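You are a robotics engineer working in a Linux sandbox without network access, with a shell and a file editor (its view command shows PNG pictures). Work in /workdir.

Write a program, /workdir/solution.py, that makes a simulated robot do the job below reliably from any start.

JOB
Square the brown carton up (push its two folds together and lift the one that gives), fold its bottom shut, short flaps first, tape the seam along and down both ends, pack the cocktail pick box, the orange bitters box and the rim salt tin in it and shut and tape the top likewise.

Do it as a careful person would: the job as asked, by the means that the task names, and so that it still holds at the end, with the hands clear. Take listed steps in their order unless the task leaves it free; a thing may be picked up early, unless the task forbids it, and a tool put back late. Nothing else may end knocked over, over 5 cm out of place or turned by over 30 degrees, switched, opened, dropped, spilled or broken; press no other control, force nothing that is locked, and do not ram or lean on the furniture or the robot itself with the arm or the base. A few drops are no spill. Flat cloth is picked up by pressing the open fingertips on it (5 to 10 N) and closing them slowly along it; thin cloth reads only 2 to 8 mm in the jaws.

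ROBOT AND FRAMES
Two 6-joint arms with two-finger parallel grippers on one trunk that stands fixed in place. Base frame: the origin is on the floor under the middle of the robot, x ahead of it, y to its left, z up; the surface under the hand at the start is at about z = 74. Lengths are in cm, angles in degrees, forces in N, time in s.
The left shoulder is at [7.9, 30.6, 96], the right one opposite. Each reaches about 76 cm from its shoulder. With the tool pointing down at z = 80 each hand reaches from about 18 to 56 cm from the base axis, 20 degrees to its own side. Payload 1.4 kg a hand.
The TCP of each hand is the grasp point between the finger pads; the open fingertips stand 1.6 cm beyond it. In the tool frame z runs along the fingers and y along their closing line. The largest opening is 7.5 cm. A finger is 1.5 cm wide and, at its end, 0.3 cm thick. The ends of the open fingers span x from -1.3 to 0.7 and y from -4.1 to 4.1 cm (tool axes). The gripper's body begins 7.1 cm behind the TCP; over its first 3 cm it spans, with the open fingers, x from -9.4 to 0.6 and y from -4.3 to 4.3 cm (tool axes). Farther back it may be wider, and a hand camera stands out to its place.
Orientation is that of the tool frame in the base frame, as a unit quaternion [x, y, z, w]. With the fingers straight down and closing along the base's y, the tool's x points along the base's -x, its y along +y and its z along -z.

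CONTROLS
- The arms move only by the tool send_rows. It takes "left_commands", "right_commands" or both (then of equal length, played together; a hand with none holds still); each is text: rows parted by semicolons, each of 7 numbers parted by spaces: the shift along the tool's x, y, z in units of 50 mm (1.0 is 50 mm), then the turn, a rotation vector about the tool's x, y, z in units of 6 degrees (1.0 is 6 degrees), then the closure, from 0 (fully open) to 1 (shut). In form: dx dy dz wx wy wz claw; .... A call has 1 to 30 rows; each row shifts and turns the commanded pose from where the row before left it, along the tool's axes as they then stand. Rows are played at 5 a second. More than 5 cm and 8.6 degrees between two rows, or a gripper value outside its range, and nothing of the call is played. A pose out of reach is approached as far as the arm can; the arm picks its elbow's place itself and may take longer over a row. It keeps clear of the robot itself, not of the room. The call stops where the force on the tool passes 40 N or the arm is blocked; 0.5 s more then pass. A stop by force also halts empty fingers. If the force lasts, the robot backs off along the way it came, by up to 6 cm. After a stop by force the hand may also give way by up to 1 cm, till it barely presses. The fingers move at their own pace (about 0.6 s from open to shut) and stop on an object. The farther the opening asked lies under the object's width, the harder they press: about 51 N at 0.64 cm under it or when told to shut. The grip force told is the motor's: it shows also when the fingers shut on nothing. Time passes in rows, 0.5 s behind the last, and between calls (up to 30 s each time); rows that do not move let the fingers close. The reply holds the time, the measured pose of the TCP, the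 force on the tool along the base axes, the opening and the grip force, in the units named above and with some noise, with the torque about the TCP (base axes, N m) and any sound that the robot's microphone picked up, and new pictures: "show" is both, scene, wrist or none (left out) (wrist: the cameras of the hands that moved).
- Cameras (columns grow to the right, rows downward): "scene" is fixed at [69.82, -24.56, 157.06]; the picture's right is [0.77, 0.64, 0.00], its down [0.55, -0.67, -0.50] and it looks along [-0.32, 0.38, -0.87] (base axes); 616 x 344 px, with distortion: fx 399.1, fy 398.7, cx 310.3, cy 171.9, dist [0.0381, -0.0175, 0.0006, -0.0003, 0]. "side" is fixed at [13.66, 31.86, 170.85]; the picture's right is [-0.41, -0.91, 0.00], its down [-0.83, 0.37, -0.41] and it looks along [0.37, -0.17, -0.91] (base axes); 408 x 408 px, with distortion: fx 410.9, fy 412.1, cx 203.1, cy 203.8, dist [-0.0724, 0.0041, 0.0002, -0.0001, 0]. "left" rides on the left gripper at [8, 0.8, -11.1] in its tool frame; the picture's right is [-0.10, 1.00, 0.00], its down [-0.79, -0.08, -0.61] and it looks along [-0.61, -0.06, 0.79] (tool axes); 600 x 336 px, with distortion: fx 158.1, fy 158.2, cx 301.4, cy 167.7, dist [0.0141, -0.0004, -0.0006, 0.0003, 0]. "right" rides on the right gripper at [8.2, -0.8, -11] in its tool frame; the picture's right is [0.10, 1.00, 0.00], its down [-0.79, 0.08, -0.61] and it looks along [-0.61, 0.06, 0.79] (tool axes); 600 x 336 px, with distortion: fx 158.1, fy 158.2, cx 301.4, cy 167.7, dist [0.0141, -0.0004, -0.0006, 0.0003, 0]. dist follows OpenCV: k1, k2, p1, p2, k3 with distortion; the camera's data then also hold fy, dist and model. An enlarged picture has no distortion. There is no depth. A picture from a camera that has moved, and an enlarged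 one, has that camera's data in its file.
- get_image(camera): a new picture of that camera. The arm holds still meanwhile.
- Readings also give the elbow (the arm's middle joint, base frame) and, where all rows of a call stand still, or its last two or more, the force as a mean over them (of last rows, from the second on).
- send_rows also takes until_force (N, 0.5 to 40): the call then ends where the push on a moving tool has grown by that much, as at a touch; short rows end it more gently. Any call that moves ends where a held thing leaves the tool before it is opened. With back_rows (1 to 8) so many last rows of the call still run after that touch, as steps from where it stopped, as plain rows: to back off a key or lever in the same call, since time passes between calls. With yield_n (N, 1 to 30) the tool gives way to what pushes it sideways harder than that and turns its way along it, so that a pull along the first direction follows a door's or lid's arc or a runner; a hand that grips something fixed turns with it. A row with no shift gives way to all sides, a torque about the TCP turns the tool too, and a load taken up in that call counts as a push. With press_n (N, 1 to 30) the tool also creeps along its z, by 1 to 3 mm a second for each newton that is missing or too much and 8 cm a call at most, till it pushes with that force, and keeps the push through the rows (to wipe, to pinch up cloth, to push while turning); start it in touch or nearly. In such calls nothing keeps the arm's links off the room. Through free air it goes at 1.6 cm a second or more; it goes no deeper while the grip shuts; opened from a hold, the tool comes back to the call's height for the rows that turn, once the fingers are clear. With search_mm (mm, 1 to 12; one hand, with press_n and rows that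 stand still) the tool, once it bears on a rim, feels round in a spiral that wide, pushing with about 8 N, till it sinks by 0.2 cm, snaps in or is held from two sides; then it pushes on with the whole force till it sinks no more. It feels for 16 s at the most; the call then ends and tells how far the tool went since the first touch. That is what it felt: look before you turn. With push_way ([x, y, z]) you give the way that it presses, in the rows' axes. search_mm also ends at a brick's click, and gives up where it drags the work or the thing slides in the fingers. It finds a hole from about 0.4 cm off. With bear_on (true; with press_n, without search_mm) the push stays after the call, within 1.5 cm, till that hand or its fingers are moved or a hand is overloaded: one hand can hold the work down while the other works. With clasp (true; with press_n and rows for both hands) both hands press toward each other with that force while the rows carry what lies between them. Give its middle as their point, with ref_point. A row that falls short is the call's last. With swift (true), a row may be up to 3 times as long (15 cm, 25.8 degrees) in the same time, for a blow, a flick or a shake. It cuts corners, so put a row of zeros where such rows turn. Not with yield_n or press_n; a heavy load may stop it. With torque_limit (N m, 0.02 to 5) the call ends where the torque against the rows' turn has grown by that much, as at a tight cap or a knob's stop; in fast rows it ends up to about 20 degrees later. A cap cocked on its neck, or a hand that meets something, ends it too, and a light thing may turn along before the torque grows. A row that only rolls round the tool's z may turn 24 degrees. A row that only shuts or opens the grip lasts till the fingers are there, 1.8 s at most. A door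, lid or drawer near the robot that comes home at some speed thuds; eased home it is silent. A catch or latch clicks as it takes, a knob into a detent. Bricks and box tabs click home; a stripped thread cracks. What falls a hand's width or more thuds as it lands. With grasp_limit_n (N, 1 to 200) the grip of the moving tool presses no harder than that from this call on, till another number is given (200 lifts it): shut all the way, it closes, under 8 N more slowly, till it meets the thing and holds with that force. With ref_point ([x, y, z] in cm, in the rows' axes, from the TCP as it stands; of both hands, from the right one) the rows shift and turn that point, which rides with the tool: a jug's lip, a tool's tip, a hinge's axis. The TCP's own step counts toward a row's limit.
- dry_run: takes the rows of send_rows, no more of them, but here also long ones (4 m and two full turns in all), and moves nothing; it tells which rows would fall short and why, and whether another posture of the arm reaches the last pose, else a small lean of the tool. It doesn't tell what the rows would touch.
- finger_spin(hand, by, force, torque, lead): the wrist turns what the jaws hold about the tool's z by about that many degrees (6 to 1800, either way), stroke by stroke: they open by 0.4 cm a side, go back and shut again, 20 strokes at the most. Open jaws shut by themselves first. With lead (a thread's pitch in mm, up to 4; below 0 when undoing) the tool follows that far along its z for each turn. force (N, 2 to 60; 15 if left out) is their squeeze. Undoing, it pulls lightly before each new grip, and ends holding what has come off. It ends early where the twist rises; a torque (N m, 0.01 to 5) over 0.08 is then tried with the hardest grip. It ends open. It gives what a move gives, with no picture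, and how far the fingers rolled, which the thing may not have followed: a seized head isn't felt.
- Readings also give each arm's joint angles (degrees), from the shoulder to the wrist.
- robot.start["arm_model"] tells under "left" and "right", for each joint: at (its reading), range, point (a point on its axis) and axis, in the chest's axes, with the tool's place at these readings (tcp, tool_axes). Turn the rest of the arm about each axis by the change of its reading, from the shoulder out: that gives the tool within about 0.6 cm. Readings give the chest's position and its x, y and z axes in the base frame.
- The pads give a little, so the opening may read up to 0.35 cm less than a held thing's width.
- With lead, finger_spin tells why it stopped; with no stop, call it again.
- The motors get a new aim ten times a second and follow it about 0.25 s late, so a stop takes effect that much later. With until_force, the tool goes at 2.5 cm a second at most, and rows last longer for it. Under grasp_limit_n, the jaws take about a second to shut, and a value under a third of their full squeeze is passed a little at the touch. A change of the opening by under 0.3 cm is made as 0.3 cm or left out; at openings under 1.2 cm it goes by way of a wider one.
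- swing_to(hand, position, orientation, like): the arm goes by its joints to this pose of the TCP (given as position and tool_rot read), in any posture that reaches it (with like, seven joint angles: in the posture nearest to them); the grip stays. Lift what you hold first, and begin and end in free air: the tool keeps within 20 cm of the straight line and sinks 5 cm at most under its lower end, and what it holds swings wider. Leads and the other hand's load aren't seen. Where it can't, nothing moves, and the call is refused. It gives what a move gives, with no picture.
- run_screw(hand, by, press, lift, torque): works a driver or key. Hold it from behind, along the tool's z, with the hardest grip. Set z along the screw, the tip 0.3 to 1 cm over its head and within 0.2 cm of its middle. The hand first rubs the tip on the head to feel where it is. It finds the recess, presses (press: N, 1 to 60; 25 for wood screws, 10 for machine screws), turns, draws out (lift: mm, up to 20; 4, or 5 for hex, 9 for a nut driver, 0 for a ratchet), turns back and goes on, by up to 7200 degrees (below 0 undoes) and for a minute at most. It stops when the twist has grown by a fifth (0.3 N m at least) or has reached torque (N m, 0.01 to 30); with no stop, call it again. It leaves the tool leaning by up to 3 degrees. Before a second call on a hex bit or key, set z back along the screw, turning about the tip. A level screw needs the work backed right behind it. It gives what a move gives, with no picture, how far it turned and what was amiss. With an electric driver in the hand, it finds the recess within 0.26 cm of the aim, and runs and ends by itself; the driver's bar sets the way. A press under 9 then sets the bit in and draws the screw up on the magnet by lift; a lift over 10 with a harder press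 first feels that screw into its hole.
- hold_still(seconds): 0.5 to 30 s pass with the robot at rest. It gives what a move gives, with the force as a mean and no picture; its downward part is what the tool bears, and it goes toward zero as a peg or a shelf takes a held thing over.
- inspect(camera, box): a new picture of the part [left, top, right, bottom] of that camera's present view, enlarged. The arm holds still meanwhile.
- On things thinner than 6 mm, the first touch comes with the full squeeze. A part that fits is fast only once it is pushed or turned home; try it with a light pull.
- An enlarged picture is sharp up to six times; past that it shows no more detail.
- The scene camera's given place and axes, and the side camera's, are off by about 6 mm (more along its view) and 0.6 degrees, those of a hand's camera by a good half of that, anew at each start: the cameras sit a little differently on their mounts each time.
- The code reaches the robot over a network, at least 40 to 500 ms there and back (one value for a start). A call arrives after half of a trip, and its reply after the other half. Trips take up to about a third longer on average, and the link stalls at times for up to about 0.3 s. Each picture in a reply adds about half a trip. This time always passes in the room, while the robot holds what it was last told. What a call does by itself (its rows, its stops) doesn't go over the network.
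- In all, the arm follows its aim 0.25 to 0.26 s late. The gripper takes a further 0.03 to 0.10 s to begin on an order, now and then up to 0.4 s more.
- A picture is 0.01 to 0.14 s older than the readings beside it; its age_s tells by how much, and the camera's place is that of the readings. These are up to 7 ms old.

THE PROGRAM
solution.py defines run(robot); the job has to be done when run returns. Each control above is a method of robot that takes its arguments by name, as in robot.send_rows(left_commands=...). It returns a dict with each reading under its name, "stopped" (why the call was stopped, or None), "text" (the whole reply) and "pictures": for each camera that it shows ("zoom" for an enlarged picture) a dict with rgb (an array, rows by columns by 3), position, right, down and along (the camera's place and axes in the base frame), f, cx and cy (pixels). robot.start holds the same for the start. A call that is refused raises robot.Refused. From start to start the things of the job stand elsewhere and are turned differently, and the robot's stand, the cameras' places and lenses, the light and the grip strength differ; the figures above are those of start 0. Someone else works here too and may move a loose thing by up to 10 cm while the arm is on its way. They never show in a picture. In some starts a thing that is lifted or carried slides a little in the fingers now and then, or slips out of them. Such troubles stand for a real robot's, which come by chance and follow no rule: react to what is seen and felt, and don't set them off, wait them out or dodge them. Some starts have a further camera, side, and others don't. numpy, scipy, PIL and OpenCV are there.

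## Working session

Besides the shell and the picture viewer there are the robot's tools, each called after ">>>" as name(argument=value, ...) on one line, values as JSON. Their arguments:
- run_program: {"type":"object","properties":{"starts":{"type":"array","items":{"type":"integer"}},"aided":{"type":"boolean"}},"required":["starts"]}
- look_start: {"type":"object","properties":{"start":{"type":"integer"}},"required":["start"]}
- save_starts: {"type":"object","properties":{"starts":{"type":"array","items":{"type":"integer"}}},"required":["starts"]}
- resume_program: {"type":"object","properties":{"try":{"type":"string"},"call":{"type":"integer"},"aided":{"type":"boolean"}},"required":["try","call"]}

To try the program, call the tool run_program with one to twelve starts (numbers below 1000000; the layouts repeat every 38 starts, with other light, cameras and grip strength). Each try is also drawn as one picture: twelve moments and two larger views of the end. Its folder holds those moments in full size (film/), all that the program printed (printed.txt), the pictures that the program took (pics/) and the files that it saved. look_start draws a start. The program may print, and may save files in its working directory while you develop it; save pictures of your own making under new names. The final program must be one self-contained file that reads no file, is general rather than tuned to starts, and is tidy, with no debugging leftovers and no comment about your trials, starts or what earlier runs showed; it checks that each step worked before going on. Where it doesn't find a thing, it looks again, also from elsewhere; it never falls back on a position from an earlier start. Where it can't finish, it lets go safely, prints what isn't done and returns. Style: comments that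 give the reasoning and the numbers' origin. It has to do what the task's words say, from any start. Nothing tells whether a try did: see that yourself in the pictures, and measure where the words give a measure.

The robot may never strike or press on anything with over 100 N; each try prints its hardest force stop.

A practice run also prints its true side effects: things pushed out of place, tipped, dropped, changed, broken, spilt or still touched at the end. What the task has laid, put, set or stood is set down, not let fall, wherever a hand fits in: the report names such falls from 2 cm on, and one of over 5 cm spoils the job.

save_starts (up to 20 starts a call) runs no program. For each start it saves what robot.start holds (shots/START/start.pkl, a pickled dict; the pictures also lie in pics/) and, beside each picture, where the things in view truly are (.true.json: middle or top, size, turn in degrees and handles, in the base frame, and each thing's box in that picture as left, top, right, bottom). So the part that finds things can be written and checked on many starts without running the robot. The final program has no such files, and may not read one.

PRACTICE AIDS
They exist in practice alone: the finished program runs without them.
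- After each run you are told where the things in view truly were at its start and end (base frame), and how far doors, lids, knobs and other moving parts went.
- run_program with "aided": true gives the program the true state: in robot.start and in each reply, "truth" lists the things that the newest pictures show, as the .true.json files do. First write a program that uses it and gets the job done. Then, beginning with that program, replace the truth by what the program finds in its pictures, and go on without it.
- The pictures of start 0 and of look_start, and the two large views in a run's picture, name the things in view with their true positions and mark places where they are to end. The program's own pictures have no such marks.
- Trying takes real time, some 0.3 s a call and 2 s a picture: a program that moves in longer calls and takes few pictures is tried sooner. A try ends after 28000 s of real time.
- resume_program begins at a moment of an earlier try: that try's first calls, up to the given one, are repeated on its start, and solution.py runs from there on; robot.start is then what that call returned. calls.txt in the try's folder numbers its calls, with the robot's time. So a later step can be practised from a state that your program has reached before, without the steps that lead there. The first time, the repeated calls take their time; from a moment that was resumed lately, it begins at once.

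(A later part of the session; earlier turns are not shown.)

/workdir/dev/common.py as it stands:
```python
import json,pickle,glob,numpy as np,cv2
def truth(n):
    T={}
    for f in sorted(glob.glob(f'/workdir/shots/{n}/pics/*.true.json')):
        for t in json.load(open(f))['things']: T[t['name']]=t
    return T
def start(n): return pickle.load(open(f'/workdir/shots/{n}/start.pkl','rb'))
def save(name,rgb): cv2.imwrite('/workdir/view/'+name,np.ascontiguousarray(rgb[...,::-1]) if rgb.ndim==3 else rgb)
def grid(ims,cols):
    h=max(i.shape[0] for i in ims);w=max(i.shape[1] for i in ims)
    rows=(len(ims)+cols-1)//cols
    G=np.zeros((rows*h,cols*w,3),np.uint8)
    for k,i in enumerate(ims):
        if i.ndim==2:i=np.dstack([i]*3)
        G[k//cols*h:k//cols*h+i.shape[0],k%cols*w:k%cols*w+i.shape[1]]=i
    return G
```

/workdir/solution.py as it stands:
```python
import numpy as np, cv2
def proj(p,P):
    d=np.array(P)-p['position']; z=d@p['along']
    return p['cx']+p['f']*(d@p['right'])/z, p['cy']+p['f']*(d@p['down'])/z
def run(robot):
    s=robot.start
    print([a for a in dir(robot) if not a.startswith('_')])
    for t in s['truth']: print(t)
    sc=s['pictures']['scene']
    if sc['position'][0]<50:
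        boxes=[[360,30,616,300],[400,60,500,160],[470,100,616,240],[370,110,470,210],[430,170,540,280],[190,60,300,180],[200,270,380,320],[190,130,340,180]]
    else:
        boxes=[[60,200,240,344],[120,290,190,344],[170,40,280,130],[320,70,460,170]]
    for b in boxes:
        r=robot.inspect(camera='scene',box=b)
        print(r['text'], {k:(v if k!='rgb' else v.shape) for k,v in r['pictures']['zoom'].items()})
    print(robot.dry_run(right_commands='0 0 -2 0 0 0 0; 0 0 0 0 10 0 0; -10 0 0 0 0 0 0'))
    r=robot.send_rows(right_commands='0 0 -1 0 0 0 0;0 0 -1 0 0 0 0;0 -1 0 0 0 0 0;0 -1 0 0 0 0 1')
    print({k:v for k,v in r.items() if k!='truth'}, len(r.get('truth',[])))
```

>>> run_program(starts=[4,21], aided=true)

```text
start 4: the program ran to its end; ended at 2 s after 10 calls; force stops 0; side effects: none; picture: runs/003_start4/film.png
truly, at the start (base frame, cm): brown carton middle [36.4, 1.4, 74.2], turned -86.0 degrees; cocktail pick box middle [50.9, 31.5, 76.0], turned 161.0 degrees; brown carton inside top [32.0, 1.0, 81.8], turned -86.0 degrees; orange bitters box middle [48.0, 23.0, 76.9], turned 161.0 degrees; rim salt tin middle [54.0, 40.3, 76.8], turned 161.0 degrees; brown carton front bottom flap middle [27.5, 0.7, 74.2], turned to 0.0 degrees (shut 90.0, open 0.0); brown carton left bottom flap middle [27.7, 3.8, 74.8], turned to 0.0 degrees (shut 90.0, open 0.0); brown carton back bottom flap middle [28.6, -14.2, 75.1], turned to 0.0 degrees (shut 90.0, open 0.0); brown carton left wall middle [36.2, 4.4, 74.8], turned to 2.0 degrees (shut 90.0, open 0.0); brown carton back wall middle [37.5, -13.6, 75.1], turned to 178.0 degrees (shut 90.0, open 0.0); brown carton right bottom flap middle [29.2, -17.2, 74.4], turned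 to -0.0 degrees (shut 90.0, open 0.0); brown carton right wall middle [37.7, -16.6, 74.4], turned to 2.0 degrees (shut 90.0, open 0.0); brown carton left top flap middle [44.7, 5.0, 74.8], turned to 0.0 degrees (shut 90.0, open 0.0); brown carton front top flap middle [45.3, 2.0, 74.2], turned to 0.0 degrees (shut 90.0, open 0.0); brown carton back top flap middle [46.3, -13.0, 75.1], turned to 0.0 degrees (shut 90.0, open 0.0); brown carton right top flap middle [46.1, -16.0, 74.4], turned to -0.0 degrees (shut 90.0, open 0.0)
truly, at the end (base frame, cm): brown carton middle [36.4, 1.4, 74.2], turned -86.0 degrees; cocktail pick box middle [50.9, 31.5, 76.0], turned 161.0 degrees; brown carton inside top [32.0, 1.0, 81.8], turned -86.0 degrees; orange bitters box middle [48.0, 23.0, 76.9], turned 161.0 degrees; rim salt tin middle [54.0, 40.3, 76.8], turned 161.0 degrees; brown carton front bottom flap middle [27.5, 0.7, 74.2], turned to 0.0 degrees (shut 90.0, open 0.0); brown carton left bottom flap middle [27.7, 3.8, 74.8], turned to 0.0 degrees (shut 90.0, open 0.0); brown carton back bottom flap middle [28.6, -14.2, 75.1], turned to 0.0 degrees (shut 90.0, open 0.0); brown carton left wall middle [36.2, 4.4, 74.8], turned to 2.0 degrees (shut 90.0, open 0.0); brown carton back wall middle [37.5, -13.6, 75.1], turned to 178.0 degrees (shut 90.0, open 0.0); brown carton right bottom flap middle [29.2, -17.2, 74.4], turned to -0.0 degrees (shut 90.0, open 0.0); brown carton right wall middle [37.7, -16.6, 74.4], turned to 2.0 degrees (shut 90.0, open 0.0); brown carton left top flap middle [44.7, 5.0, 74.8], turned to 0.0 degrees (shut 90.0, open 0.0); brown carton front top flap middle [45.3, 2.0, 74.2], turned to 0.0 degrees (shut 90.0, open 0.0); brown carton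 back top flap middle [46.3, -13.0, 75.1], turned to 0.0 degrees (shut 90.0, open 0.0); brown carton right top flap middle [46.1, -16.0, 74.4], turned to -0.0 degrees (shut 90.0, open 0.0)
truly, parts that move: brown carton front bottom flap turns from 90 (shut) to 0 (open) degrees: 0 at the start, 0 to 0 on the way, 0 at the end; brown carton left bottom flap turns from 90 (shut) to 0 (open) degrees: 0 at the start, 0 to 0 on the way, 0 at the end; brown carton back bottom flap turns from 90 (shut) to 0 (open) degrees: 0 at the start, 0 to 0 on the way, 0 at the end; brown carton left wall turns from 90 (shut) to 0 (open) degrees: 2 at the start, 2 to 2 on the way, 2 at the end; brown carton back wall turns from 90 (shut) to 0 (open) degrees: 178 at the start, 178 to 178 on the way, 178 at the end; brown carton right bottom flap turns from 90 (shut) to 0 (open) degrees: -0 at the start, -0 to -0 on the way, -0 at the end; brown carton right wall turns from 90 (shut) to 0 (open) degrees: 2 at the start, 2 to 2 on the way, 2 at the end; brown carton left top flap turns from 90 (shut) to 0 (open) degrees: 0 at the start, 0 to 0 on the way, 0 at the end
s': 'turns', 'axis': [0.07, -1.0, 0.0], 'pivot': [41.5, 1.7, 74.2], 'now': 0.0, 'shut_open': [90.0, 0.0]}, {'name': 'brown carton back top flap', 'centre': [46.3, -13.0, 75.1], 'handles': [[49.3, -12.8, 75.1]], 'moves': 'turns', 'axis': [-0.07, 1.0, 0.0], 'pivot': [42.5, -13.2, 75.1], 'now': 0.0, 'shut_open': [90.0, 0.0]}, {'name': 'brown carton right top flap', 'centre': [46.1, -16.0, 74.4], 'handles': [[49.1, -15.8, 74.4]], 'moves': 'turns', 'axis': [0.07, -1.0, 0.03], 'pivot': [42.3, -16.3, 74.4], 'now': -0.0, 'shut_open': [90.0, 0.0]}], 'pictures': {}}
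{'stopped': None, 'text': "time: 2.4\nleft_position: [30.1, 25.17, 101.31]\nleft_tool_rot: [0.003, 1.0, -0.004, -0.005]\nleft_ft_force: [0.0, 0.4, 0.1]\nleft_wrist_torque: [0.02, -0.02, 0.02]\nleft_width: 7.5\nleft_gripper_force: 0.0\nleft_joint angles: [9.3, 4.5, 0.0, 92.5, 83.5, 89.5, 9.0]\nleft_elbow: [10.02, 29.3, 122.3]\nright_position: [27.33, -2.83, 101.39]\nright_tool_rot: [-0.003, 1.0, 0.003, 0.005]\nright_ft_force: [-1.5, -2.2, -1.2]\nright_wrist_torque: [0.03, -0.01, -0.04]\nright_width: 7.5\nright_gripper_force: 0.0\nright_joint angles: [46.7, 23.4, 0.0, 68.4, 87.6, 90.2, 46.3]\nright_elbow: [14.52, -20.89, 120.2]\nright hand out of reach, approached as far as the arm can: row 2 (row 2: joint 4 at its end (1 is at the shoulder); short by 3.9 cm and 0.0 degrees)\nright joints allow a turn about the tool's z of: [70.0, -10.0]\nchest position: [0.0, -0.0, 95.99]\nchest axes: [[1.0, 0.0, 0.0], [0.0, 1.0, 0.0], [0.0, 0.0, 1.0]]", 'time': 2.4, 'left_position': [30.1, 25.17, 101.31], 'left_tool_rot': [0.003, 1.0, -0.004, -0.005], 'left_ft_force': [0.0, 0.4, 0.1], 'left_wrist_torque': [0.02, -0.02, 0.02], 'left_width': 7.5, 'left_gripper_force': 0.0, 'left_joint angles': [9.3, 4.5, 0.0, 92.5, 83.5, 89.5, 9.0], 'left_elbow': [10.02, 29.3, 122.3], 'right_position': [27.33, -2.83, 101.39], 'right_tool_rot': [-0.003, 1.0, 0.003, 0.005], 'right_ft_force': [-1.5, -2.2, -1.2], 'right_wrist_torque': [0.03, -0.01, -0.04], 'right_width': 7.5, 'right_gripper_force': 0.0, 'right_joint angles': [46.7, 23.4, 0.0, 68.4, 87.6, 90.2, 46.3], 'right_elbow': [14.52, -20.89, 120.2], 'right hand out of reach, approached as far as the arm can': 'row 2 (row 2: joint 4 at its end (1 is at the shoulder); short by 3.9 cm and 0.0 degrees)', "right joints allow a turn about the tool's z of": [70.0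, -10.0], 'chest position': [0.0, -0.0, 95.99], 'chest axes': [[1.0, 0.0, 0.0], [0.0, 1.0, 0.0], [0.0, 0.0, 1.0]], 'pictures': {}} 16

start 21: the program ran to its end; ended at 3 s after 6 calls; force stops 0; side effects: none; picture: runs/003_start21/film.png
truly, at the start (base frame, cm): brown carton middle [34.8, 12.3, 74.2], turned -90.0 degrees; cocktail pick box middle [43.9, 40.0, 76.0], turned -80.0 degrees; brown carton inside top [30.3, 12.3, 81.8], turned -90.0 degrees; orange bitters box middle [52.8, 41.5, 76.9], turned -80.0 degrees; rim salt tin middle [34.7, 38.4, 76.8], turned -80.0 degrees; brown carton back bottom flap middle [25.9, -2.7, 75.1], turned to 0.0 degrees (shut 90.0, open 0.0); brown carton back wall middle [34.8, -2.7, 75.1], turned to 178.0 degrees (shut 90.0, open 0.0); brown carton front bottom flap middle [25.9, 12.3, 74.2], turned to 0.0 degrees (shut 90.0, open 0.0); brown carton left bottom flap middle [26.3, 15.3, 74.8], turned to 0.0 degrees (shut 90.0, open 0.0); brown carton left wall middle [34.8, 15.3, 74.8], turned to 2.0 degrees (shut 90.0, open 0.0); brown carton back top flap middle [43.7, -2.7, 75.1], turned to 0.0 degrees (shut 90.0, open 0.0); brown carton front top flap middle [43.7, 12.3, 74.2], turned to 0.0 degrees (shut 90.0, open 0.0); brown carton left top flap middle [43.3, 15.3, 74.8], turned to 0.0 degrees (shut 90.0, open 0.0); red tape gun middle [37.3, -28.9, 77.8], turned 0.0 degrees; tape gun board middle [37.8, -29.2, 74.4], turned -90.0 degrees; gift board middle [43.4, 39.9, 74.4], turned -80.0 degrees
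truly, at the end (base frame, cm): brown carton middle [34.8, 12.3, 74.2], turned -90.0 degrees; cocktail pick box middle [43.9, 40.0, 76.0], turned -80.0 degrees; brown carton inside top [30.3, 12.3, 81.8], turned -90.0 degrees; orange bitters box middle [52.8, 41.5, 76.9], turned -80.0 degrees; rim salt tin middle [34.7, 38.4, 76.8], turned -80.0 degrees; brown carton back bottom flap middle [25.9, -2.7, 75.1], turned to 0.0 degrees (shut 90.0, open 0.0); brown carton back wall middle [34.8, -2.7, 75.1], turned to 178.0 degrees (shut 90.0, open 0.0); brown carton front bottom flap middle [25.9, 12.3, 74.2], turned to 0.0 degrees (shut 90.0, open 0.0); brown carton left bottom flap middle [26.3, 15.3, 74.8], turned to 0.0 degrees (shut 90.0, open 0.0); brown carton left wall middle [34.8, 15.3, 74.8], turned to 2.0 degrees (shut 90.0, open 0.0); brown carton back top flap middle [43.7, -2.7, 75.1], turned to 0.0 degrees (shut 90.0, open 0.0); brown carton front top flap middle [43.7, 12.3, 74.2], turned to 0.0 degrees (shut 90.0, open 0.0); brown carton left top flap middle [43.3, 15.3, 74.8], turned to 0.0 degrees (shut 90.0, open 0.0); red tape gun middle [37.3, -28.9, 77.8], turned 0.0 degrees; gift board middle [43.4, 39.9, 74.4], turned -80.0 degrees; tape gun board middle [37.8, -29.2, 74.4], turned -90.0 degrees
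truly, parts that move: brown carton back bottom flap turns from 90 (shut) to 0 (open) degrees: 0 at the start, 0 to 0 on the way, 0 at the end; brown carton back wall turns from 90 (shut) to 0 (open) degrees: 178 at the start, 178 to 178 on the way, 178 at the end; brown carton front bottom flap turns from 90 (shut) to 0 (open) degrees: 0 at the start, 0 to 0 on the way, 0 at the end; brown carton left bottom flap turns from 90 (shut) to 0 (open) degrees: 0 at the start, 0 to 0 on the way, 0 at the end; brown carton left wall turns from 90 (shut) to 0 (open) degrees: 2 at the start, 2 to 2 on the way, 2 at the end; brown carton back top flap turns from 90 (shut) to 0 (open) degrees: 0 at the start, 0 to 0 on the way, 0 at the end; brown carton front top flap turns from 90 (shut) to 0 (open) degrees: 0 at the start, 0 to 0 on the way, 0 at the end; brown carton left top flap turns from 90 (shut) to 0 (open) degrees: 0 at the start, 0 to 0 on the way, 0 at the end
urns', 'axis': [0.0, 1.0, -0.03], 'pivot': [39.5, 15.3, 74.8], 'now': 0.0, 'shut_open': [90.0, 0.0]}, {'name': 'red tape gun', 'centre': [37.3, -28.9, 77.8], 'size': [30.7, 12.5, 5.8], 'yaw': 0.0, 'tilt': 0, 'foot_top_z': [74.9, 80.7], 'handles': [[28.0, -30.6, 77.8]]}, {'name': 'tape gun board', 'centre': [37.8, -29.2, 74.4], 'size': [16.0, 34.0, 0.9], 'yaw': -90.0, 'tilt': 0, 'foot_top_z': [74.0, 74.9]}, {'name': 'gift board', 'centre': [43.4, 39.9, 74.4], 'size': [16.0, 28.0, 0.9], 'yaw': -80.0, 'tilt': 0, 'foot_top_z': [74.0, 74.9]}], 'pictures': {}}
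{'stopped': None, 'text': "time: 2.5\nleft_position: [15.97, 53.99, 99.24]\nleft_tool_rot: [-0.002, 1.0, 0.002, 0.002]\nleft_ft_force: [-0.4, 0.5, 0.3]\nleft_wrist_torque: [-0.02, 0.0, -0.02]\nleft_width: 7.49\nleft_gripper_force: 0.1\nleft_joint angles: [-59.2, 1.4, 0.0, 100.3, 78.0, 89.9, -59.0]\nleft_elbow: [7.41, 32.32, 122.41]\nright_position: [27.31, 1.05, 99.87]\nright_tool_rot: [-0.002, 1.0, 0.002, 0.002]\nright_ft_force: [-1.8, -2.4, -2.0]\nright_wrist_torque: [0.05, 0.0, 0.06]\nright_width: 7.49\nright_gripper_force: 0.1\nright_joint angles: [50.4, 30.8, 0.0, 61.0, 87.9, 90.0, 50.2]\nright_elbow: [15.9, -18.01, 118.69]\nright hand out of reach, approached as far as the arm can: row 1 (row 1: joint 4 at its end (1 is at the shoulder); short by 0.6 cm and 0.0 degrees)\nright joints allow a turn about the tool's z of: [60.0, 0.0]\nchest position: [-0.0, 0.0, 96.02]\nchest axes: [[1.0, 0.0, 0.0], [0.0, 1.0, 0.0], [0.0, 0.0, 1.0]]", 'time': 2.5, 'left_position': [15.97, 53.99, 99.24], 'left_tool_rot': [-0.002, 1.0, 0.002, 0.002], 'left_ft_force': [-0.4, 0.5, 0.3], 'left_wrist_torque': [-0.02, 0.0, -0.02], 'left_width': 7.49, 'left_gripper_force': 0.1, 'left_joint angles': [-59.2, 1.4, 0.0, 100.3, 78.0, 89.9, -59.0], 'left_elbow': [7.41, 32.32, 122.41], 'right_position': [27.31, 1.05, 99.87], 'right_tool_rot': [-0.002, 1.0, 0.002, 0.002], 'right_ft_force': [-1.8, -2.4, -2.0], 'right_wrist_torque': [0.05, 0.0, 0.06], 'right_width': 7.49, 'right_gripper_force': 0.1, 'right_joint angles': [50.4, 30.8, 0.0, 61.0, 87.9, 90.0, 50.2], 'right_elbow': [15.9, -18.01, 118.69], 'right hand out of reach, approached as far as the arm can': 'row 1 (row 1: joint 4 at its end (1 is at the shoulder); short by 0.6 cm and 0.0 degrees)', "right joints allow a turn about the tool's z of":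 [60.0, 0.0], 'chest position': [-0.0, 0.0, 96.02], 'chest axes': [[1.0, 0.0, 0.0], [0.0, 1.0, 0.0], [0.0, 0.0, 1.0]], 'pictures': {}} 16
```

```bash
cd /workdir; ls -R runs/003_start4; cat runs/003_start4/calls.txt; grep -v "^{'name" runs/003_start4/printed.txt | cut -c1-900 | head -30; cd dev; python3 -c "
from common import *
for n in (4,21):
    ims=[cv2.imread(f)[...,::-1] for f in sorted(glob.glob(f'/workdir/runs/003_start{n}/pics/*zoom*.png'))]
    print([i.shape for i in ims])
    save(f'z{n}.png',grid(ims,3 if n==4 else 2))
"
```

```text
runs/003_start4:
calls.txt
film
film.png
pics
printed.txt
solution.py

runs/003_start4/film:
00_0s.png
01_0s.png
02_0s.png
03_0s.png
04_0s.png
05_0s.png
06_2s.png
07_2s.png
08_2s.png
09_2s.png
10_2s.png
11_2s.png

runs/003_start4/pics:
000_left.json
000_left.png
000_right.json
000_right.png
000_scene.json
000_scene.png
000_side.json
000_side.png
001_zoom.json
001_zoom.png
002_zoom.json
002_zoom.png
003_zoom.json
003_zoom.png
004_zoom.json
004_zoom.png
005_zoom.json
005_zoom.png
006_zoom.json
006_zoom.png
007_zoom.json
007_zoom.png
008_zoom.json
008_zoom.png
1 0.1 s inspect
2 0.2 s inspect
3 0.4 s inspect
4 0.6 s inspect
5 0.8 s inspect
6 0.9 s inspect
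7 1.1 s inspect
8 1.3 s inspect
9 1.4 s dry_run
10 2.4 s send_rows
['Refused', 'start']
1.29 times; it has an f, cx and cy of its own {'position': array([ 34.73, -60.34, 154.2 ]), 'right': array([ 0.9831, -0.1833,  0.    ]), 'down': array([-0.1418, -0.7606, -0.6336]), 'along': array([ 0.1161,  0.6228, -0.7737]), 'f': 582.4, 'cx': 219.0, 'cy': 182.1, 'age_s': 0.035, 'rgb': (346, 616, 3)}
3.47 times; it has an f, cx and cy of its own {'position': array([ 34.73, -60.34, 154.2 ]), 'right': array([ 0.9831, -0.1833,  0.    ]), 'down': array([-0.1418, -0.7606, -0.6336]), 'along': array([ 0.1161,  0.6228, -0.7737]), 'f': 1571.8, 'cx': -174.9, 'cy': 387.7, 'age_s': 0.039, 'rgb': (346, 616, 3)}
2.48 times; it has an f, cx and cy of its own {'position': array([ 34.73, -60.34, 154.2 ]), 'right': array([ 0.9831, -0.1833,  0.    ]), 'down': array([-0.1418, -0.7606, -0.6336]), 'along': array([ 0.1161,  0.6228, -0.7737]), 'f': 1124.6, 'cx': -150.6, 'cy': 178.0, 'age_s': 0.032, 'rgb': (346, 616, 3)}
3.46 times; it has an f, cx and cy of its own {'position': array([ 34.73, -60.34, 154.2 ]), 'right': array([ 0.9831, -0.1833,  0.    ]), 'down': array([-0.1418, -0.7606, -0.6336]), 'along': array([ 0.1161,  0.6228, -0.7737]), 'f': 1568.1, 'cx': -70.9, 'cy': 214.5, 'age_s': 0.046, 'rgb': (346, 616, 3)}
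3.16 times; it has an f, cx and cy of its own {'position': array([ 34.73, -60.34, 154.2 ]), 'right': array([ 0.9831, -0.1833,  0.    ]), 'down': array([-0.1418, -0.7606, -0.6336]), 'along': array([ 0.1161,  0.6228, -0.7737]), 'f': 1431.3, 'cx': -240.6, 'cy': 6.0, 'age_s': 0.04, 'rgb': (346, 616, 3)}
2.89 times; it has an f, cx and cy of its own {'position': array([ 34.73, -60.34, 154.2 ]), 'right': array([ 0.9831, -0.1833,  0.    ]), 'down': array([-0.1418, -0.7606, -0.6336]), 'along': array([ 0.1161,  0.6228, -0.7737]), 'f': 1307.6, 'cx': 496.0, 'cy': 323.0, 'age_s': 0.034, 'rgb': (346, 616, 3)}
3.44 times; it has an f, cx and cy of its own {'position': array([ 34.73, -60.34, 154.2 ]), 'right': array([ 0.9831, -0.1833,  0.    ]), 'down': array([-0.1418, -0.7606, -0.6336]), 'along': array([ 0.1161,  0.6228, -0.7737]), 'f': 1555.0, 'cx': 377.2, 'cy': -248.3, 'age_s': 0.048, 'rgb': (346, 616, 3)}
4.12 times; it has an f, cx and cy of its own {'position': array([ 34.73, -60.34, 154.2 ]), 'right': array([ 0.9831, -0.1833,  0.    ]), 'down': array([-0.1418, -0.7606, -0.6336]), 'along': array([ 0.1161,  0.6228, -0.7737]), 'f': 1863.0, 'cx': 493.6, 'cy': 242.8, 'age_s': 0.051, 'rgb': (346, 616, 3)}
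{'stopped': None, 'text': 'right hand would fall short: row 1, 2, 3 (row 1: joint 4 at its end (1 is at the shoulder); short by 3.9 cm and 0.0 degrees; no clear posture reaches the last pose from here)', 'right hand would fall short': 'row 1, 2, 3 (row 1: joint 4 at its end (1 is at the shoulder); short by 3.9 cm and 0.0 degrees; no clear posture reaches the last pose from here)', 'truth': [{'name': 'brown carton', 'centre': [36.4, 1.4, 74.2], 'size': [21.0, 10.1, 0.4], 'yaw': -86.0, 'tilt': 0, 'foot_top_z': [74.0, 74.3]}, {'name': 'cocktail pick box', 'centre': [50.9, 31.5, 76.0], 'size': [12.0, 4.5, 2.2], 'yaw': 161.0, 'tilt': 0, 'foot_top_z': [74.9, 77.1]}, {'name': 'brown carton inside', 'top': [32.0, 1.0, 81.8], 'size': [19.8, 13.8], 'yaw': -86.0}, {'name': 'orange bitters box', 'centre': [48.0, 23.0, 76.9], 'size': [11.0, 4.0, 4.0], 'yaw': 161.0, 'tilt': 0, 'foot_top_z': [74.9, 78.
{'stopped': None, 'text': "time: 2.4\nleft_position: [30.1, 25.17, 101.31]\nleft_tool_rot: [0.003, 1.0, -0.004, -0.005]\nleft_ft_force: [0.0, 0.4, 0.1]\nleft_wrist_torque: [0.02, -0.02, 0.02]\nleft_width: 7.5\nleft_gripper_force: 0.0\nleft_joint angles: [9.3, 4.5, 0.0, 92.5, 83.5, 89.5, 9.0]\nleft_elbow: [10.02, 29.3, 122.3]\nright_position: [27.33, -2.83, 101.39]\nright_tool_rot: [-0.003, 1.0, 0.003, 0.005]\nright_ft_force: [-1.5, -2.2, -1.2]\nright_wrist_torque: [0.03, -0.01, -0.04]\nright_width: 7.5\nright_gripper_force: 0.0\nright_joint angles: [46.7, 23.4, 0.0, 68.4, 87.6, 90.2, 46.3]\nright_elbow: [14.52, -20.89, 120.2]\nright hand out of reach, approached as far as the arm can: row 2 (row 2: joint 4 at its end (1 is at the shoulder); short by 3.9 cm and 0.0 degrees)\nright joints allow a turn about the tool's z of: [70.0, -10.0]\nchest position: [0.0, -0.0, 95.99]\nchest axes: [[1
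[(346, 616, 3), (346, 616, 3), (346, 616, 3), (346, 616, 3), (346, 616, 3), (346, 616, 3), (346, 616, 3), (346, 616, 3)]
[(346, 616, 3), (346, 616, 3), (346, 616, 3), (346, 616, 3)]
```

View /workdir/view/z4.png

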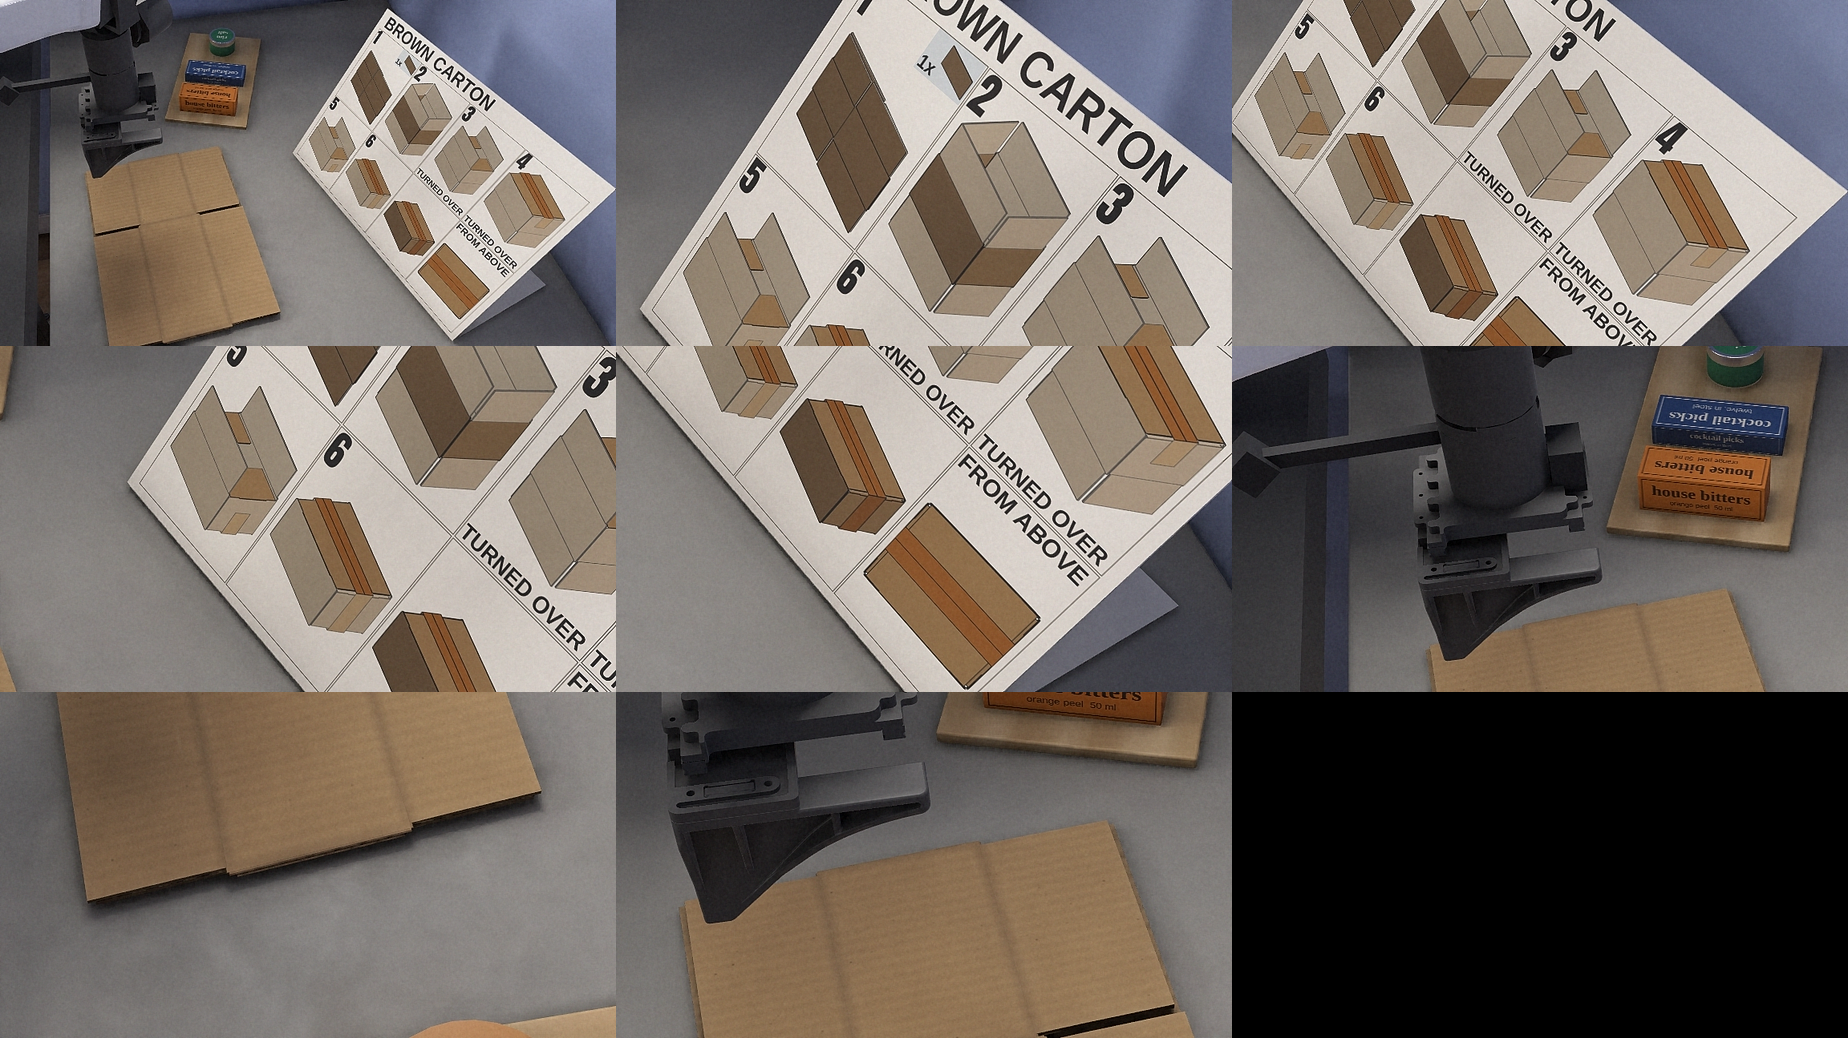

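View /workdir/view/z21.png

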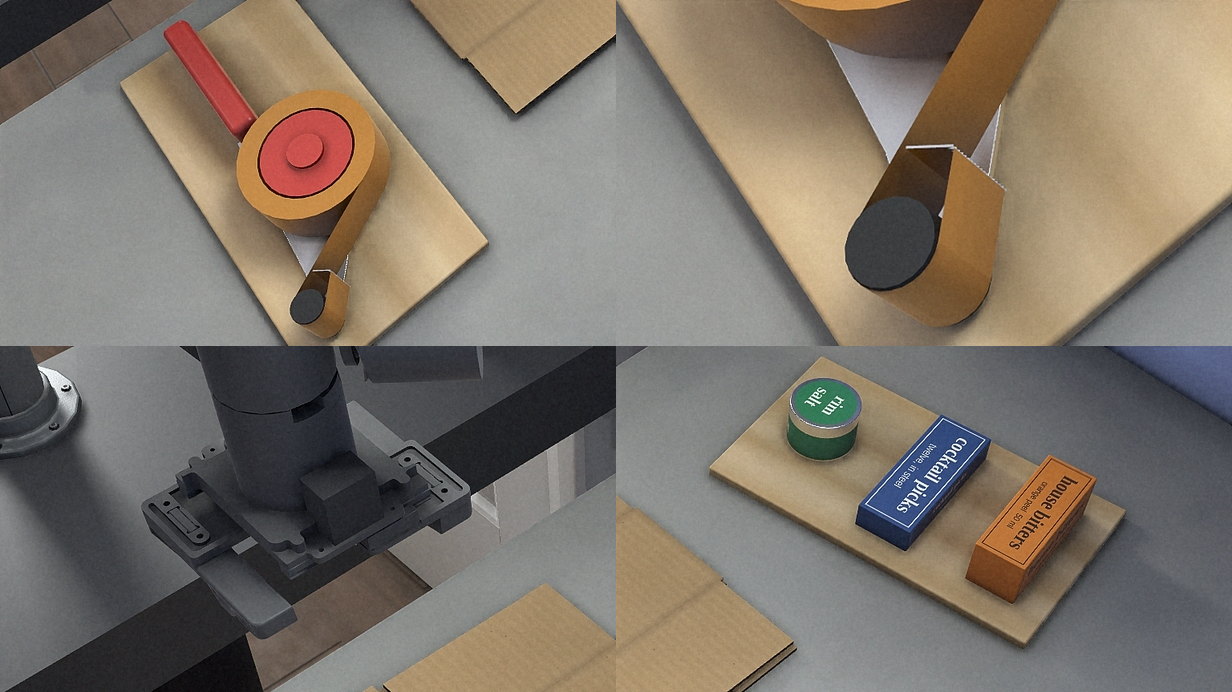

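View /workdir/runs/003_start21/film.png

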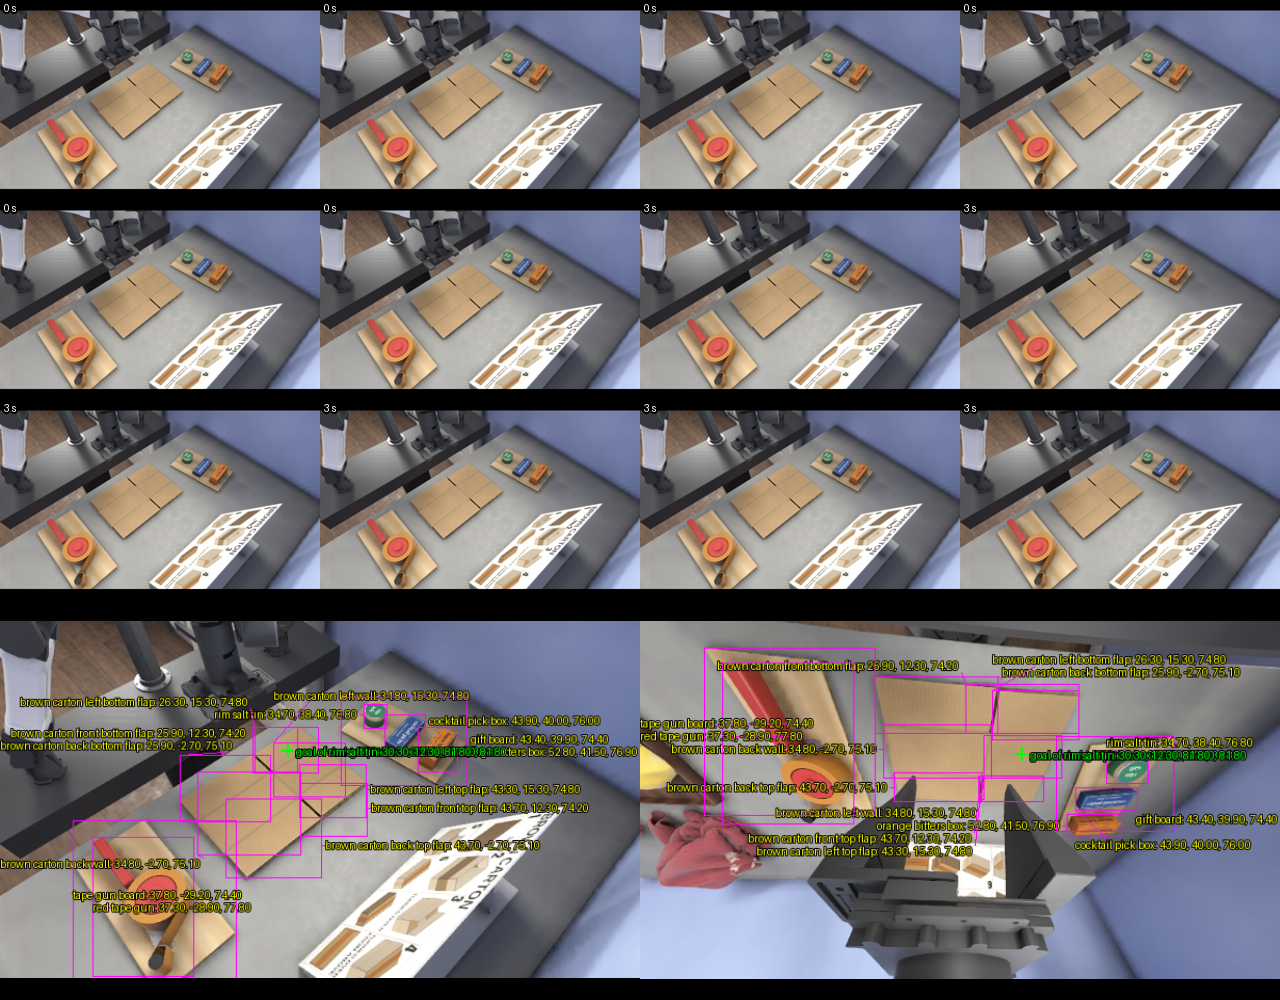

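```bash
cd /workdir/dev; python3 -c "
from common import *
np.set_printoptions(precision=3,suppress=True)
rows=[]
for n in range(40):
  s=start(n)
  for h in ('left','right'):
    m=s['arm_model'][h];P=np.array(m['point']);A=np.array(m['axis']);q=m['at'];R=np.array(m['tool_axes']);tcp=np.array(m['tcp'])
    from scipy.spatial.transform import Rotation as Ro
    Rq=Ro.from_quat(s[h+'_tool_rot']).as_matrix()
    R=R.T
    nrm=A[1];rad=np.cross(nrm,[0,0,1])
    az=np.degrees(np.arctan2(rad[1],rad[0]))
    u=P[3]-P[1];f=P[4]-P[3]
    # wrist point
    t=np.linalg.lstsq(np.c_[A[5],-A[6]],P[6]-P[5],rcond=None)[0];W=P[5]+t[0]*A[5]
    d=W-P[4]
    ang=lambda v:np.degrees(np.arctan2(v@rad,v[2]))%360
    a5=A[5]*(1 if h=='left' else -1)
    rows.append([az+(q[0] if h=='left' else -q[0]),(P[1]-P[0])@rad,np.linalg.norm(u),(ang(u)-q[1]+180)%360-180,np.linalg.norm(f),ang(f)-q[1]-q[3],np.linalg.norm(d),ang(d)-q[1]-q[3]-q[4],ang(a5)-q[1]-q[3]-q[4],(W-P[0])@nrm,*(R.T@(tcp-W)),np.abs(R-Rq).max(),np.degrees(np.arcsin(R[:,2]@nrm))-(q[5]-90)*(1 if h=='left' else -1)])
rows=np.array(rows);print(rows[::2].mean(0));print(rows[1::2].mean(0));print(rows.std(0))
for n in range(40):
  T=truth(n)
  if 'carton leaflet' in T: print(n,T['carton leaflet'])
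"
```

```text
[ -0.001   2.     26.401  -0.     25.223 -13.761   7.401  -0.005 -90.
   0.001   4.4    -0.001  16.629   0.001  -0.001]
[ -0.001   2.     26.399   0.     25.226 -13.763   7.401   0.011 -89.999
   0.      4.4     0.     16.63    0.001   0.001]
[0.003 0.003 0.003 0.01  0.004 0.011 0.004 0.031 0.006 0.003 0.004 0.004
 0.004 0.    0.004]
3 {'name': 'carton leaflet', 'centre': [56.0, -53.5, 87.3], 'size': [42.0, 19.3, 26.5], 'yaw': -131.0, 'tilt': 0, 'foot_top_z': [74.0, 100.5], 'box': [75, -8, 232, 144]}
9 {'name': 'carton leaflet', 'centre': [50.1, -49.7, 87.3], 'size': [42.0, 19.3, 26.5], 'yaw': -142.0, 'tilt': 0, 'foot_top_z': [74.0, 100.5], 'box': [130, -7, 324, 116]}
35 {'name': 'carton leaflet', 'centre': [52.1, -49.1, 87.3], 'size': [42.0, 19.3, 26.5], 'yaw': -140.0, 'tilt': 0, 'foot_top_z': [74.0, 100.5], 'box': [135, -2, 305, 123]}
```

```bash
cd /workdir/dev; cat > kin.py <<'E'
import numpy as np
from scipy.spatial.transform import Rotation

TABLE = 74.0
EX, EY, EZ = np.eye(3)
HANDS = ("left", "right")


def vec(*a):
    return np.array(a, float)


def unit(v):
    v = np.asarray(v, float)
    return v / np.linalg.norm(v, axis=-1, keepdims=True)


def pose(p=(0, 0, 0), r=np.eye(3)):
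    t = np.eye(4)
    t[:3, :3], t[:3, 3] = r, p
    return t


def shift(*p):
    return pose(p if len(p) == 3 else p[0])


def turn(axis, degrees, about=(0, 0, 0)):
    r = Rotation.from_rotvec(unit(axis) * np.radians(degrees)).as_matrix()
    return pose(np.asarray(about) - r @ about, r)


def inv(t):
    return pose(-t[:3, :3].T @ t[:3, 3], t[:3, :3].T)


def at(t, p):
    return np.asarray(p, float) @ t[:3, :3].T + t[:3, 3]


def axes(z, x):
    z = unit(z)
    x = unit(np.asarray(x, float) - z * (z @ x))
    return np.column_stack([x, np.cross(z, x), z])


def rotvec(t):
    return Rotation.from_matrix(t[:3, :3]).as_rotvec(degrees=True)


def blend(a, b, s):
    r = Rotation.from_rotvec(rotvec(inv(a) @ b) * s, degrees=True).as_matrix()
    return pose(a[:3, 3] + s * (b[:3, 3] - a[:3, 3]), a[:3, :3] @ r)


def sin(d):
    return np.sin(np.radians(d))


def cos(d):
    return np.cos(np.radians(d))


def wrap(d):
    return (d + 180) % 360 - 180


def angle(y, x):
    return np.degrees(np.arctan2(y, x))


MOUNT = {"left": vec(6, 30, 96), "right": vec(6, -30, 96)}
LOW = vec(-148, -88, 2, -88, -88, -118)
HIGH = vec(148, 118, 175, 88, 88, 118)


def joints(hand, t):
    """azimuth, shoulder, elbow, wrist pitch, wrist side swing, roll; t may be a stack of poses"""
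    x, z = t[..., :3, 0], t[..., :3, 2]
    w = t[..., :3, 3] - 4.4 * x - 16.63 * z - MOUNT[hand]
    az = angle(w[..., 1], w[..., 0])
    out = np.stack([cos(az), sin(az), 0 * az], -1)
    side = np.cross(EZ, out)
    dot = lambda a, b: (a * b).sum(-1)
    pitch = wrap(angle(dot(z, out), z[..., 2]) - 130) + 130
    swing = np.degrees(np.arcsin(np.clip(dot(z, side), -1, 1)))
    x0 = cos(pitch)[..., None] * out - sin(pitch)[..., None] * EZ
    roll = angle(dot(np.cross(x0, x), z), dot(x0, x))
    r = dot(w, out) - 2.0 - 7.4 * sin(pitch)
    h = w[..., 2] - 7.4 * cos(pitch)
    c = (r * r + h * h - 26.4 ** 2 - 25.22 ** 2) / (2 * 26.4 * 25.22)
    bend = np.degrees(np.arccos(np.clip(c, -1, 1)))
    shoulder = angle(r, h) - angle(25.22 * sin(bend), 26.4 + 25.22 * cos(bend))
    elbow = bend + 13.76
    return np.stack([az, shoulder, elbow - 200 * np.maximum(c - 1, 0), pitch - shoulder - elbow, swing, roll], -1)


def margin(hand, t):
    q = joints(hand, t)
    return np.minimum(q - np.where(LOW == 2, 25, LOW), HIGH - q).min(-1)
E
cat > rob.py <<'E'
import pickle, cv2
np.set_printoptions(precision=2, suppress=True, linewidth=200)

class Rig:
    def __init__(self, robot, state=None):
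        self.robot = robot
        self.last = robot.start
        self.n = 0
        self.truth = {}
        self.aim = {h: self.read(h) for h in HANDS}
        self.grip = {h: 1 - self.last[h + "_width"] / 7.5 for h in HANDS}
        self.grip = {h: float(np.clip(g, 0, 1)) for h, g in self.grip.items()}
        self.log = []
        self.mem = {}
        if state is not None:
            self.aim = {h: np.array(state['aim'][h]) for h in HANDS}; self.grip = dict(state['grip']); self.n = state['n']; self.mem = state['mem']
        self.note(robot.start, 0)

    def note(self, r, k=1):
        self.n += k
        if "left_position" in r: self.last = r
        for t in r.get('truth', []): self.truth[t['name']] = t
        import copy
        self.log.append(dict(n=self.n, aim={h: self.aim[h].copy() for h in HANDS}, grip=dict(self.grip), mem=copy.deepcopy(self.mem), r={k: v for k, v in r.items() if k != 'pictures'}))
        return r

    def dump(self):
        pickle.dump(self.log, open('log.pkl', 'wb'))

    def read(self, h):
        return pose(self.last[h + "_position"], Rotation.from_quat(self.last[h + "_tool_rot"]).as_matrix())

    def force(self, h):
        return np.array(self.last[h + "_ft_force"])

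    def move(self, left=None, right=None, speed=20, spin=40, grip=None, wait=0, **options):
        ways = {h: (w if isinstance(w, list) else [w]) for h, w in (("left", left), ("right", right)) if w is not None}
        count = max([len(w) for w in ways.values()] + [1])
        for h, g in (grip or {}).items():
            self.grip[h] = g
            ways.setdefault(h, [self.aim[h]] * count)
        steps = {h: [] for h in ways}
        before = dict(self.aim)
        for k in range(count):
            n = 1
            for h in ways:
                d = inv(before[h]) @ ways[h][k]
                n = max(n, np.linalg.norm(d[:3, 3]) / (speed / 5), np.linalg.norm(rotvec(d)) / (spin / 5))
            n = int(np.ceil(n - 1e-6))
            for h in ways:
                steps[h] += [blend(before[h], ways[h][k], (i + 1) / n) for i in range(n)]
                before[h] = ways[h][k]
        for h in ways: steps[h] += [before[h]] * wait
        total = len(next(iter(steps.values())))
        for a in range(0, total, 30):
            text = {}
            for h in ways:
                rows = []
                for t in steps[h][a:a + 30]:
                    d = inv(self.aim[h]) @ t
                    rows.append(" ".join("%.5f" % v for v in [*(d[:3, 3] / 5), *(rotvec(d) / 6), self.grip[h]]))
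                    self.aim[h] = t
                text[h + "_commands"] = "; ".join(rows)
            r = self.note(self.robot.send_rows(**text, **options))
            odd = {k: v for k, v in r.items() if k not in self.robot_keys() and v}
            if odd: print('  !', self.n, odd)
            if r["stopped"]: break
        return r

    def robot_keys(self):
        return ['text', 'time', 'truth', 'pictures', 'chest position', 'chest axes'] + [h + k for h in HANDS for k in ('_position', '_tool_rot', '_ft_force', '_wrist_torque', '_width', '_gripper_force', '_joint angles', '_elbow', " joints allow a turn about the tool's z of")]

    def tell(self, label='', hands=HANDS):
        s = '%d %s t=%.0f' % (self.n, label, self.last['time'])
        for h in hands:
            m = self.read(h)
            s += ' | %s p%s dp%s dr%s F%s w%.2f' % (h[0], m[:3, 3].round(1), (m[:3, 3] - self.aim[h][:3, 3]).round(1), rotvec(inv(self.aim[h]) @ m).round(1), self.force(h).round(0), self.last[h + '_width'])
        print(s)

    def look(self, cam):
        return self.note(self.robot.get_image(camera=cam))['pictures'][cam]

    def zoom(self, cam, P, half):
        p = self.cams[cam] if cam in ('scene', 'side') else self.look(cam)
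        d = np.array(P) - p['position']; z = d @ p['along']
        u, v, r = p['cx'] + p['f'] * (d @ p['right']) / z, p['cy'] + p['f'] * (d @ p['down']) / z, half * p['f'] / z
        H, W = p['rgb'].shape[:2]
        try:
            return self.note(self.robot.inspect(camera=cam, box=[int(max(u - r, 0)), int(max(v - r, 0)), int(min(u + r, W)), int(min(v + r, H))]))['pictures']['zoom']
        except self.robot.Refused as e:
            print('zoom refused', e)
E
cat > build.py <<'E'
"""build.py exp.py [rundir call]: glue the parts into solution.py; with rundir and call, embed the aims of that moment"""
import sys,pickle,base64
parts=['kin.py','rob.py']+sys.argv[1].split(',')
state=None
if len(sys.argv)>2:
    log=pickle.load(open(f'/workdir/runs/{sys.argv[2]}/log.pkl','rb'))
    e=[e for e in log if e['n']==int(sys.argv[3])][-1]
    state={k:e[k] for k in ('n','aim','grip','mem')}
s='\n'.join(open('/workdir/dev/'+p).read() for p in parts)
s+=f'''
import base64
STATE=pickle.loads(base64.b64decode({base64.b64encode(pickle.dumps(state))!r}))
def run(robot):
    g=Rig(robot,STATE)
    g.cams=dict(robot.start['pictures'])
    try:
        if STATE:
            for c in ('scene','side'): g.cams[c]=g.look(c)
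        main(g)
    finally:
        g.dump()
        print(' '*1500)
'''
open('/workdir/solution.py','w').write(s)
E
cat > e1.py <<'E'
def down(p, yaw=0, pitch=0):
    return pose(p, (turn(EZ, yaw) @ turn(EY, -pitch))[:3, :3] @ axes(-EZ, -EX))
def main(g):
    for h in HANDS: print(joints(h, g.read(h)), g.last[h + '_joint angles'])
    g.tell()
    g.move(right=down((35, -10, 92)), left=down((35, 25, 92))); g.tell()
    g.move(right=g.aim['right'], wait=3); g.tell('wait')
    g.move(right=g.aim['right'], wait=3); g.tell('wait')
    g.look('right'); g.look('left')
    for p,yaw,pitch in [((42,-29,90),0,-20),((52,-29,87),0,-10),((30,-29,88),0,-10),((48,-20,86),-60,0),((48,-38,86),60,0)]:
        g.move(right=down(p,yaw,pitch),wait=2); g.tell()
        g.zoom('right',(50,-30,78) if p[0]>45 else (38,-29,78) if p[0]>35 else (29,-30,78), 5 if p[0]>45 else 15 if p[0]>35 else 8)
    # touch the table
    g.move(right=down((45,-17.5,84)),grip={'right':1}); g.tell()
    for z in (78,77,76.5,76,75.5,75,74.5,74,73,72):
        g.move(right=down((45,-17.5,z)),speed=5,wait=2); g.tell('z%.1f'%z,['right'])
        if z in (78,75,72): g.zoom('scene',(45,-17.5,78),8)
    g.move(right=g.aim['right'], wait=3); g.tell('wait')
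    g.move(right=down((45,-17.5,84)),wait=2); g.tell()
    g.move(right=down((45,-17.5,70)),speed=5,until_force=6); g.tell('until')
    g.move(right=down((45,-17.5,80)),wait=2); g.tell()
E
python3 build.py e1.py
```

```text
(no output)
```

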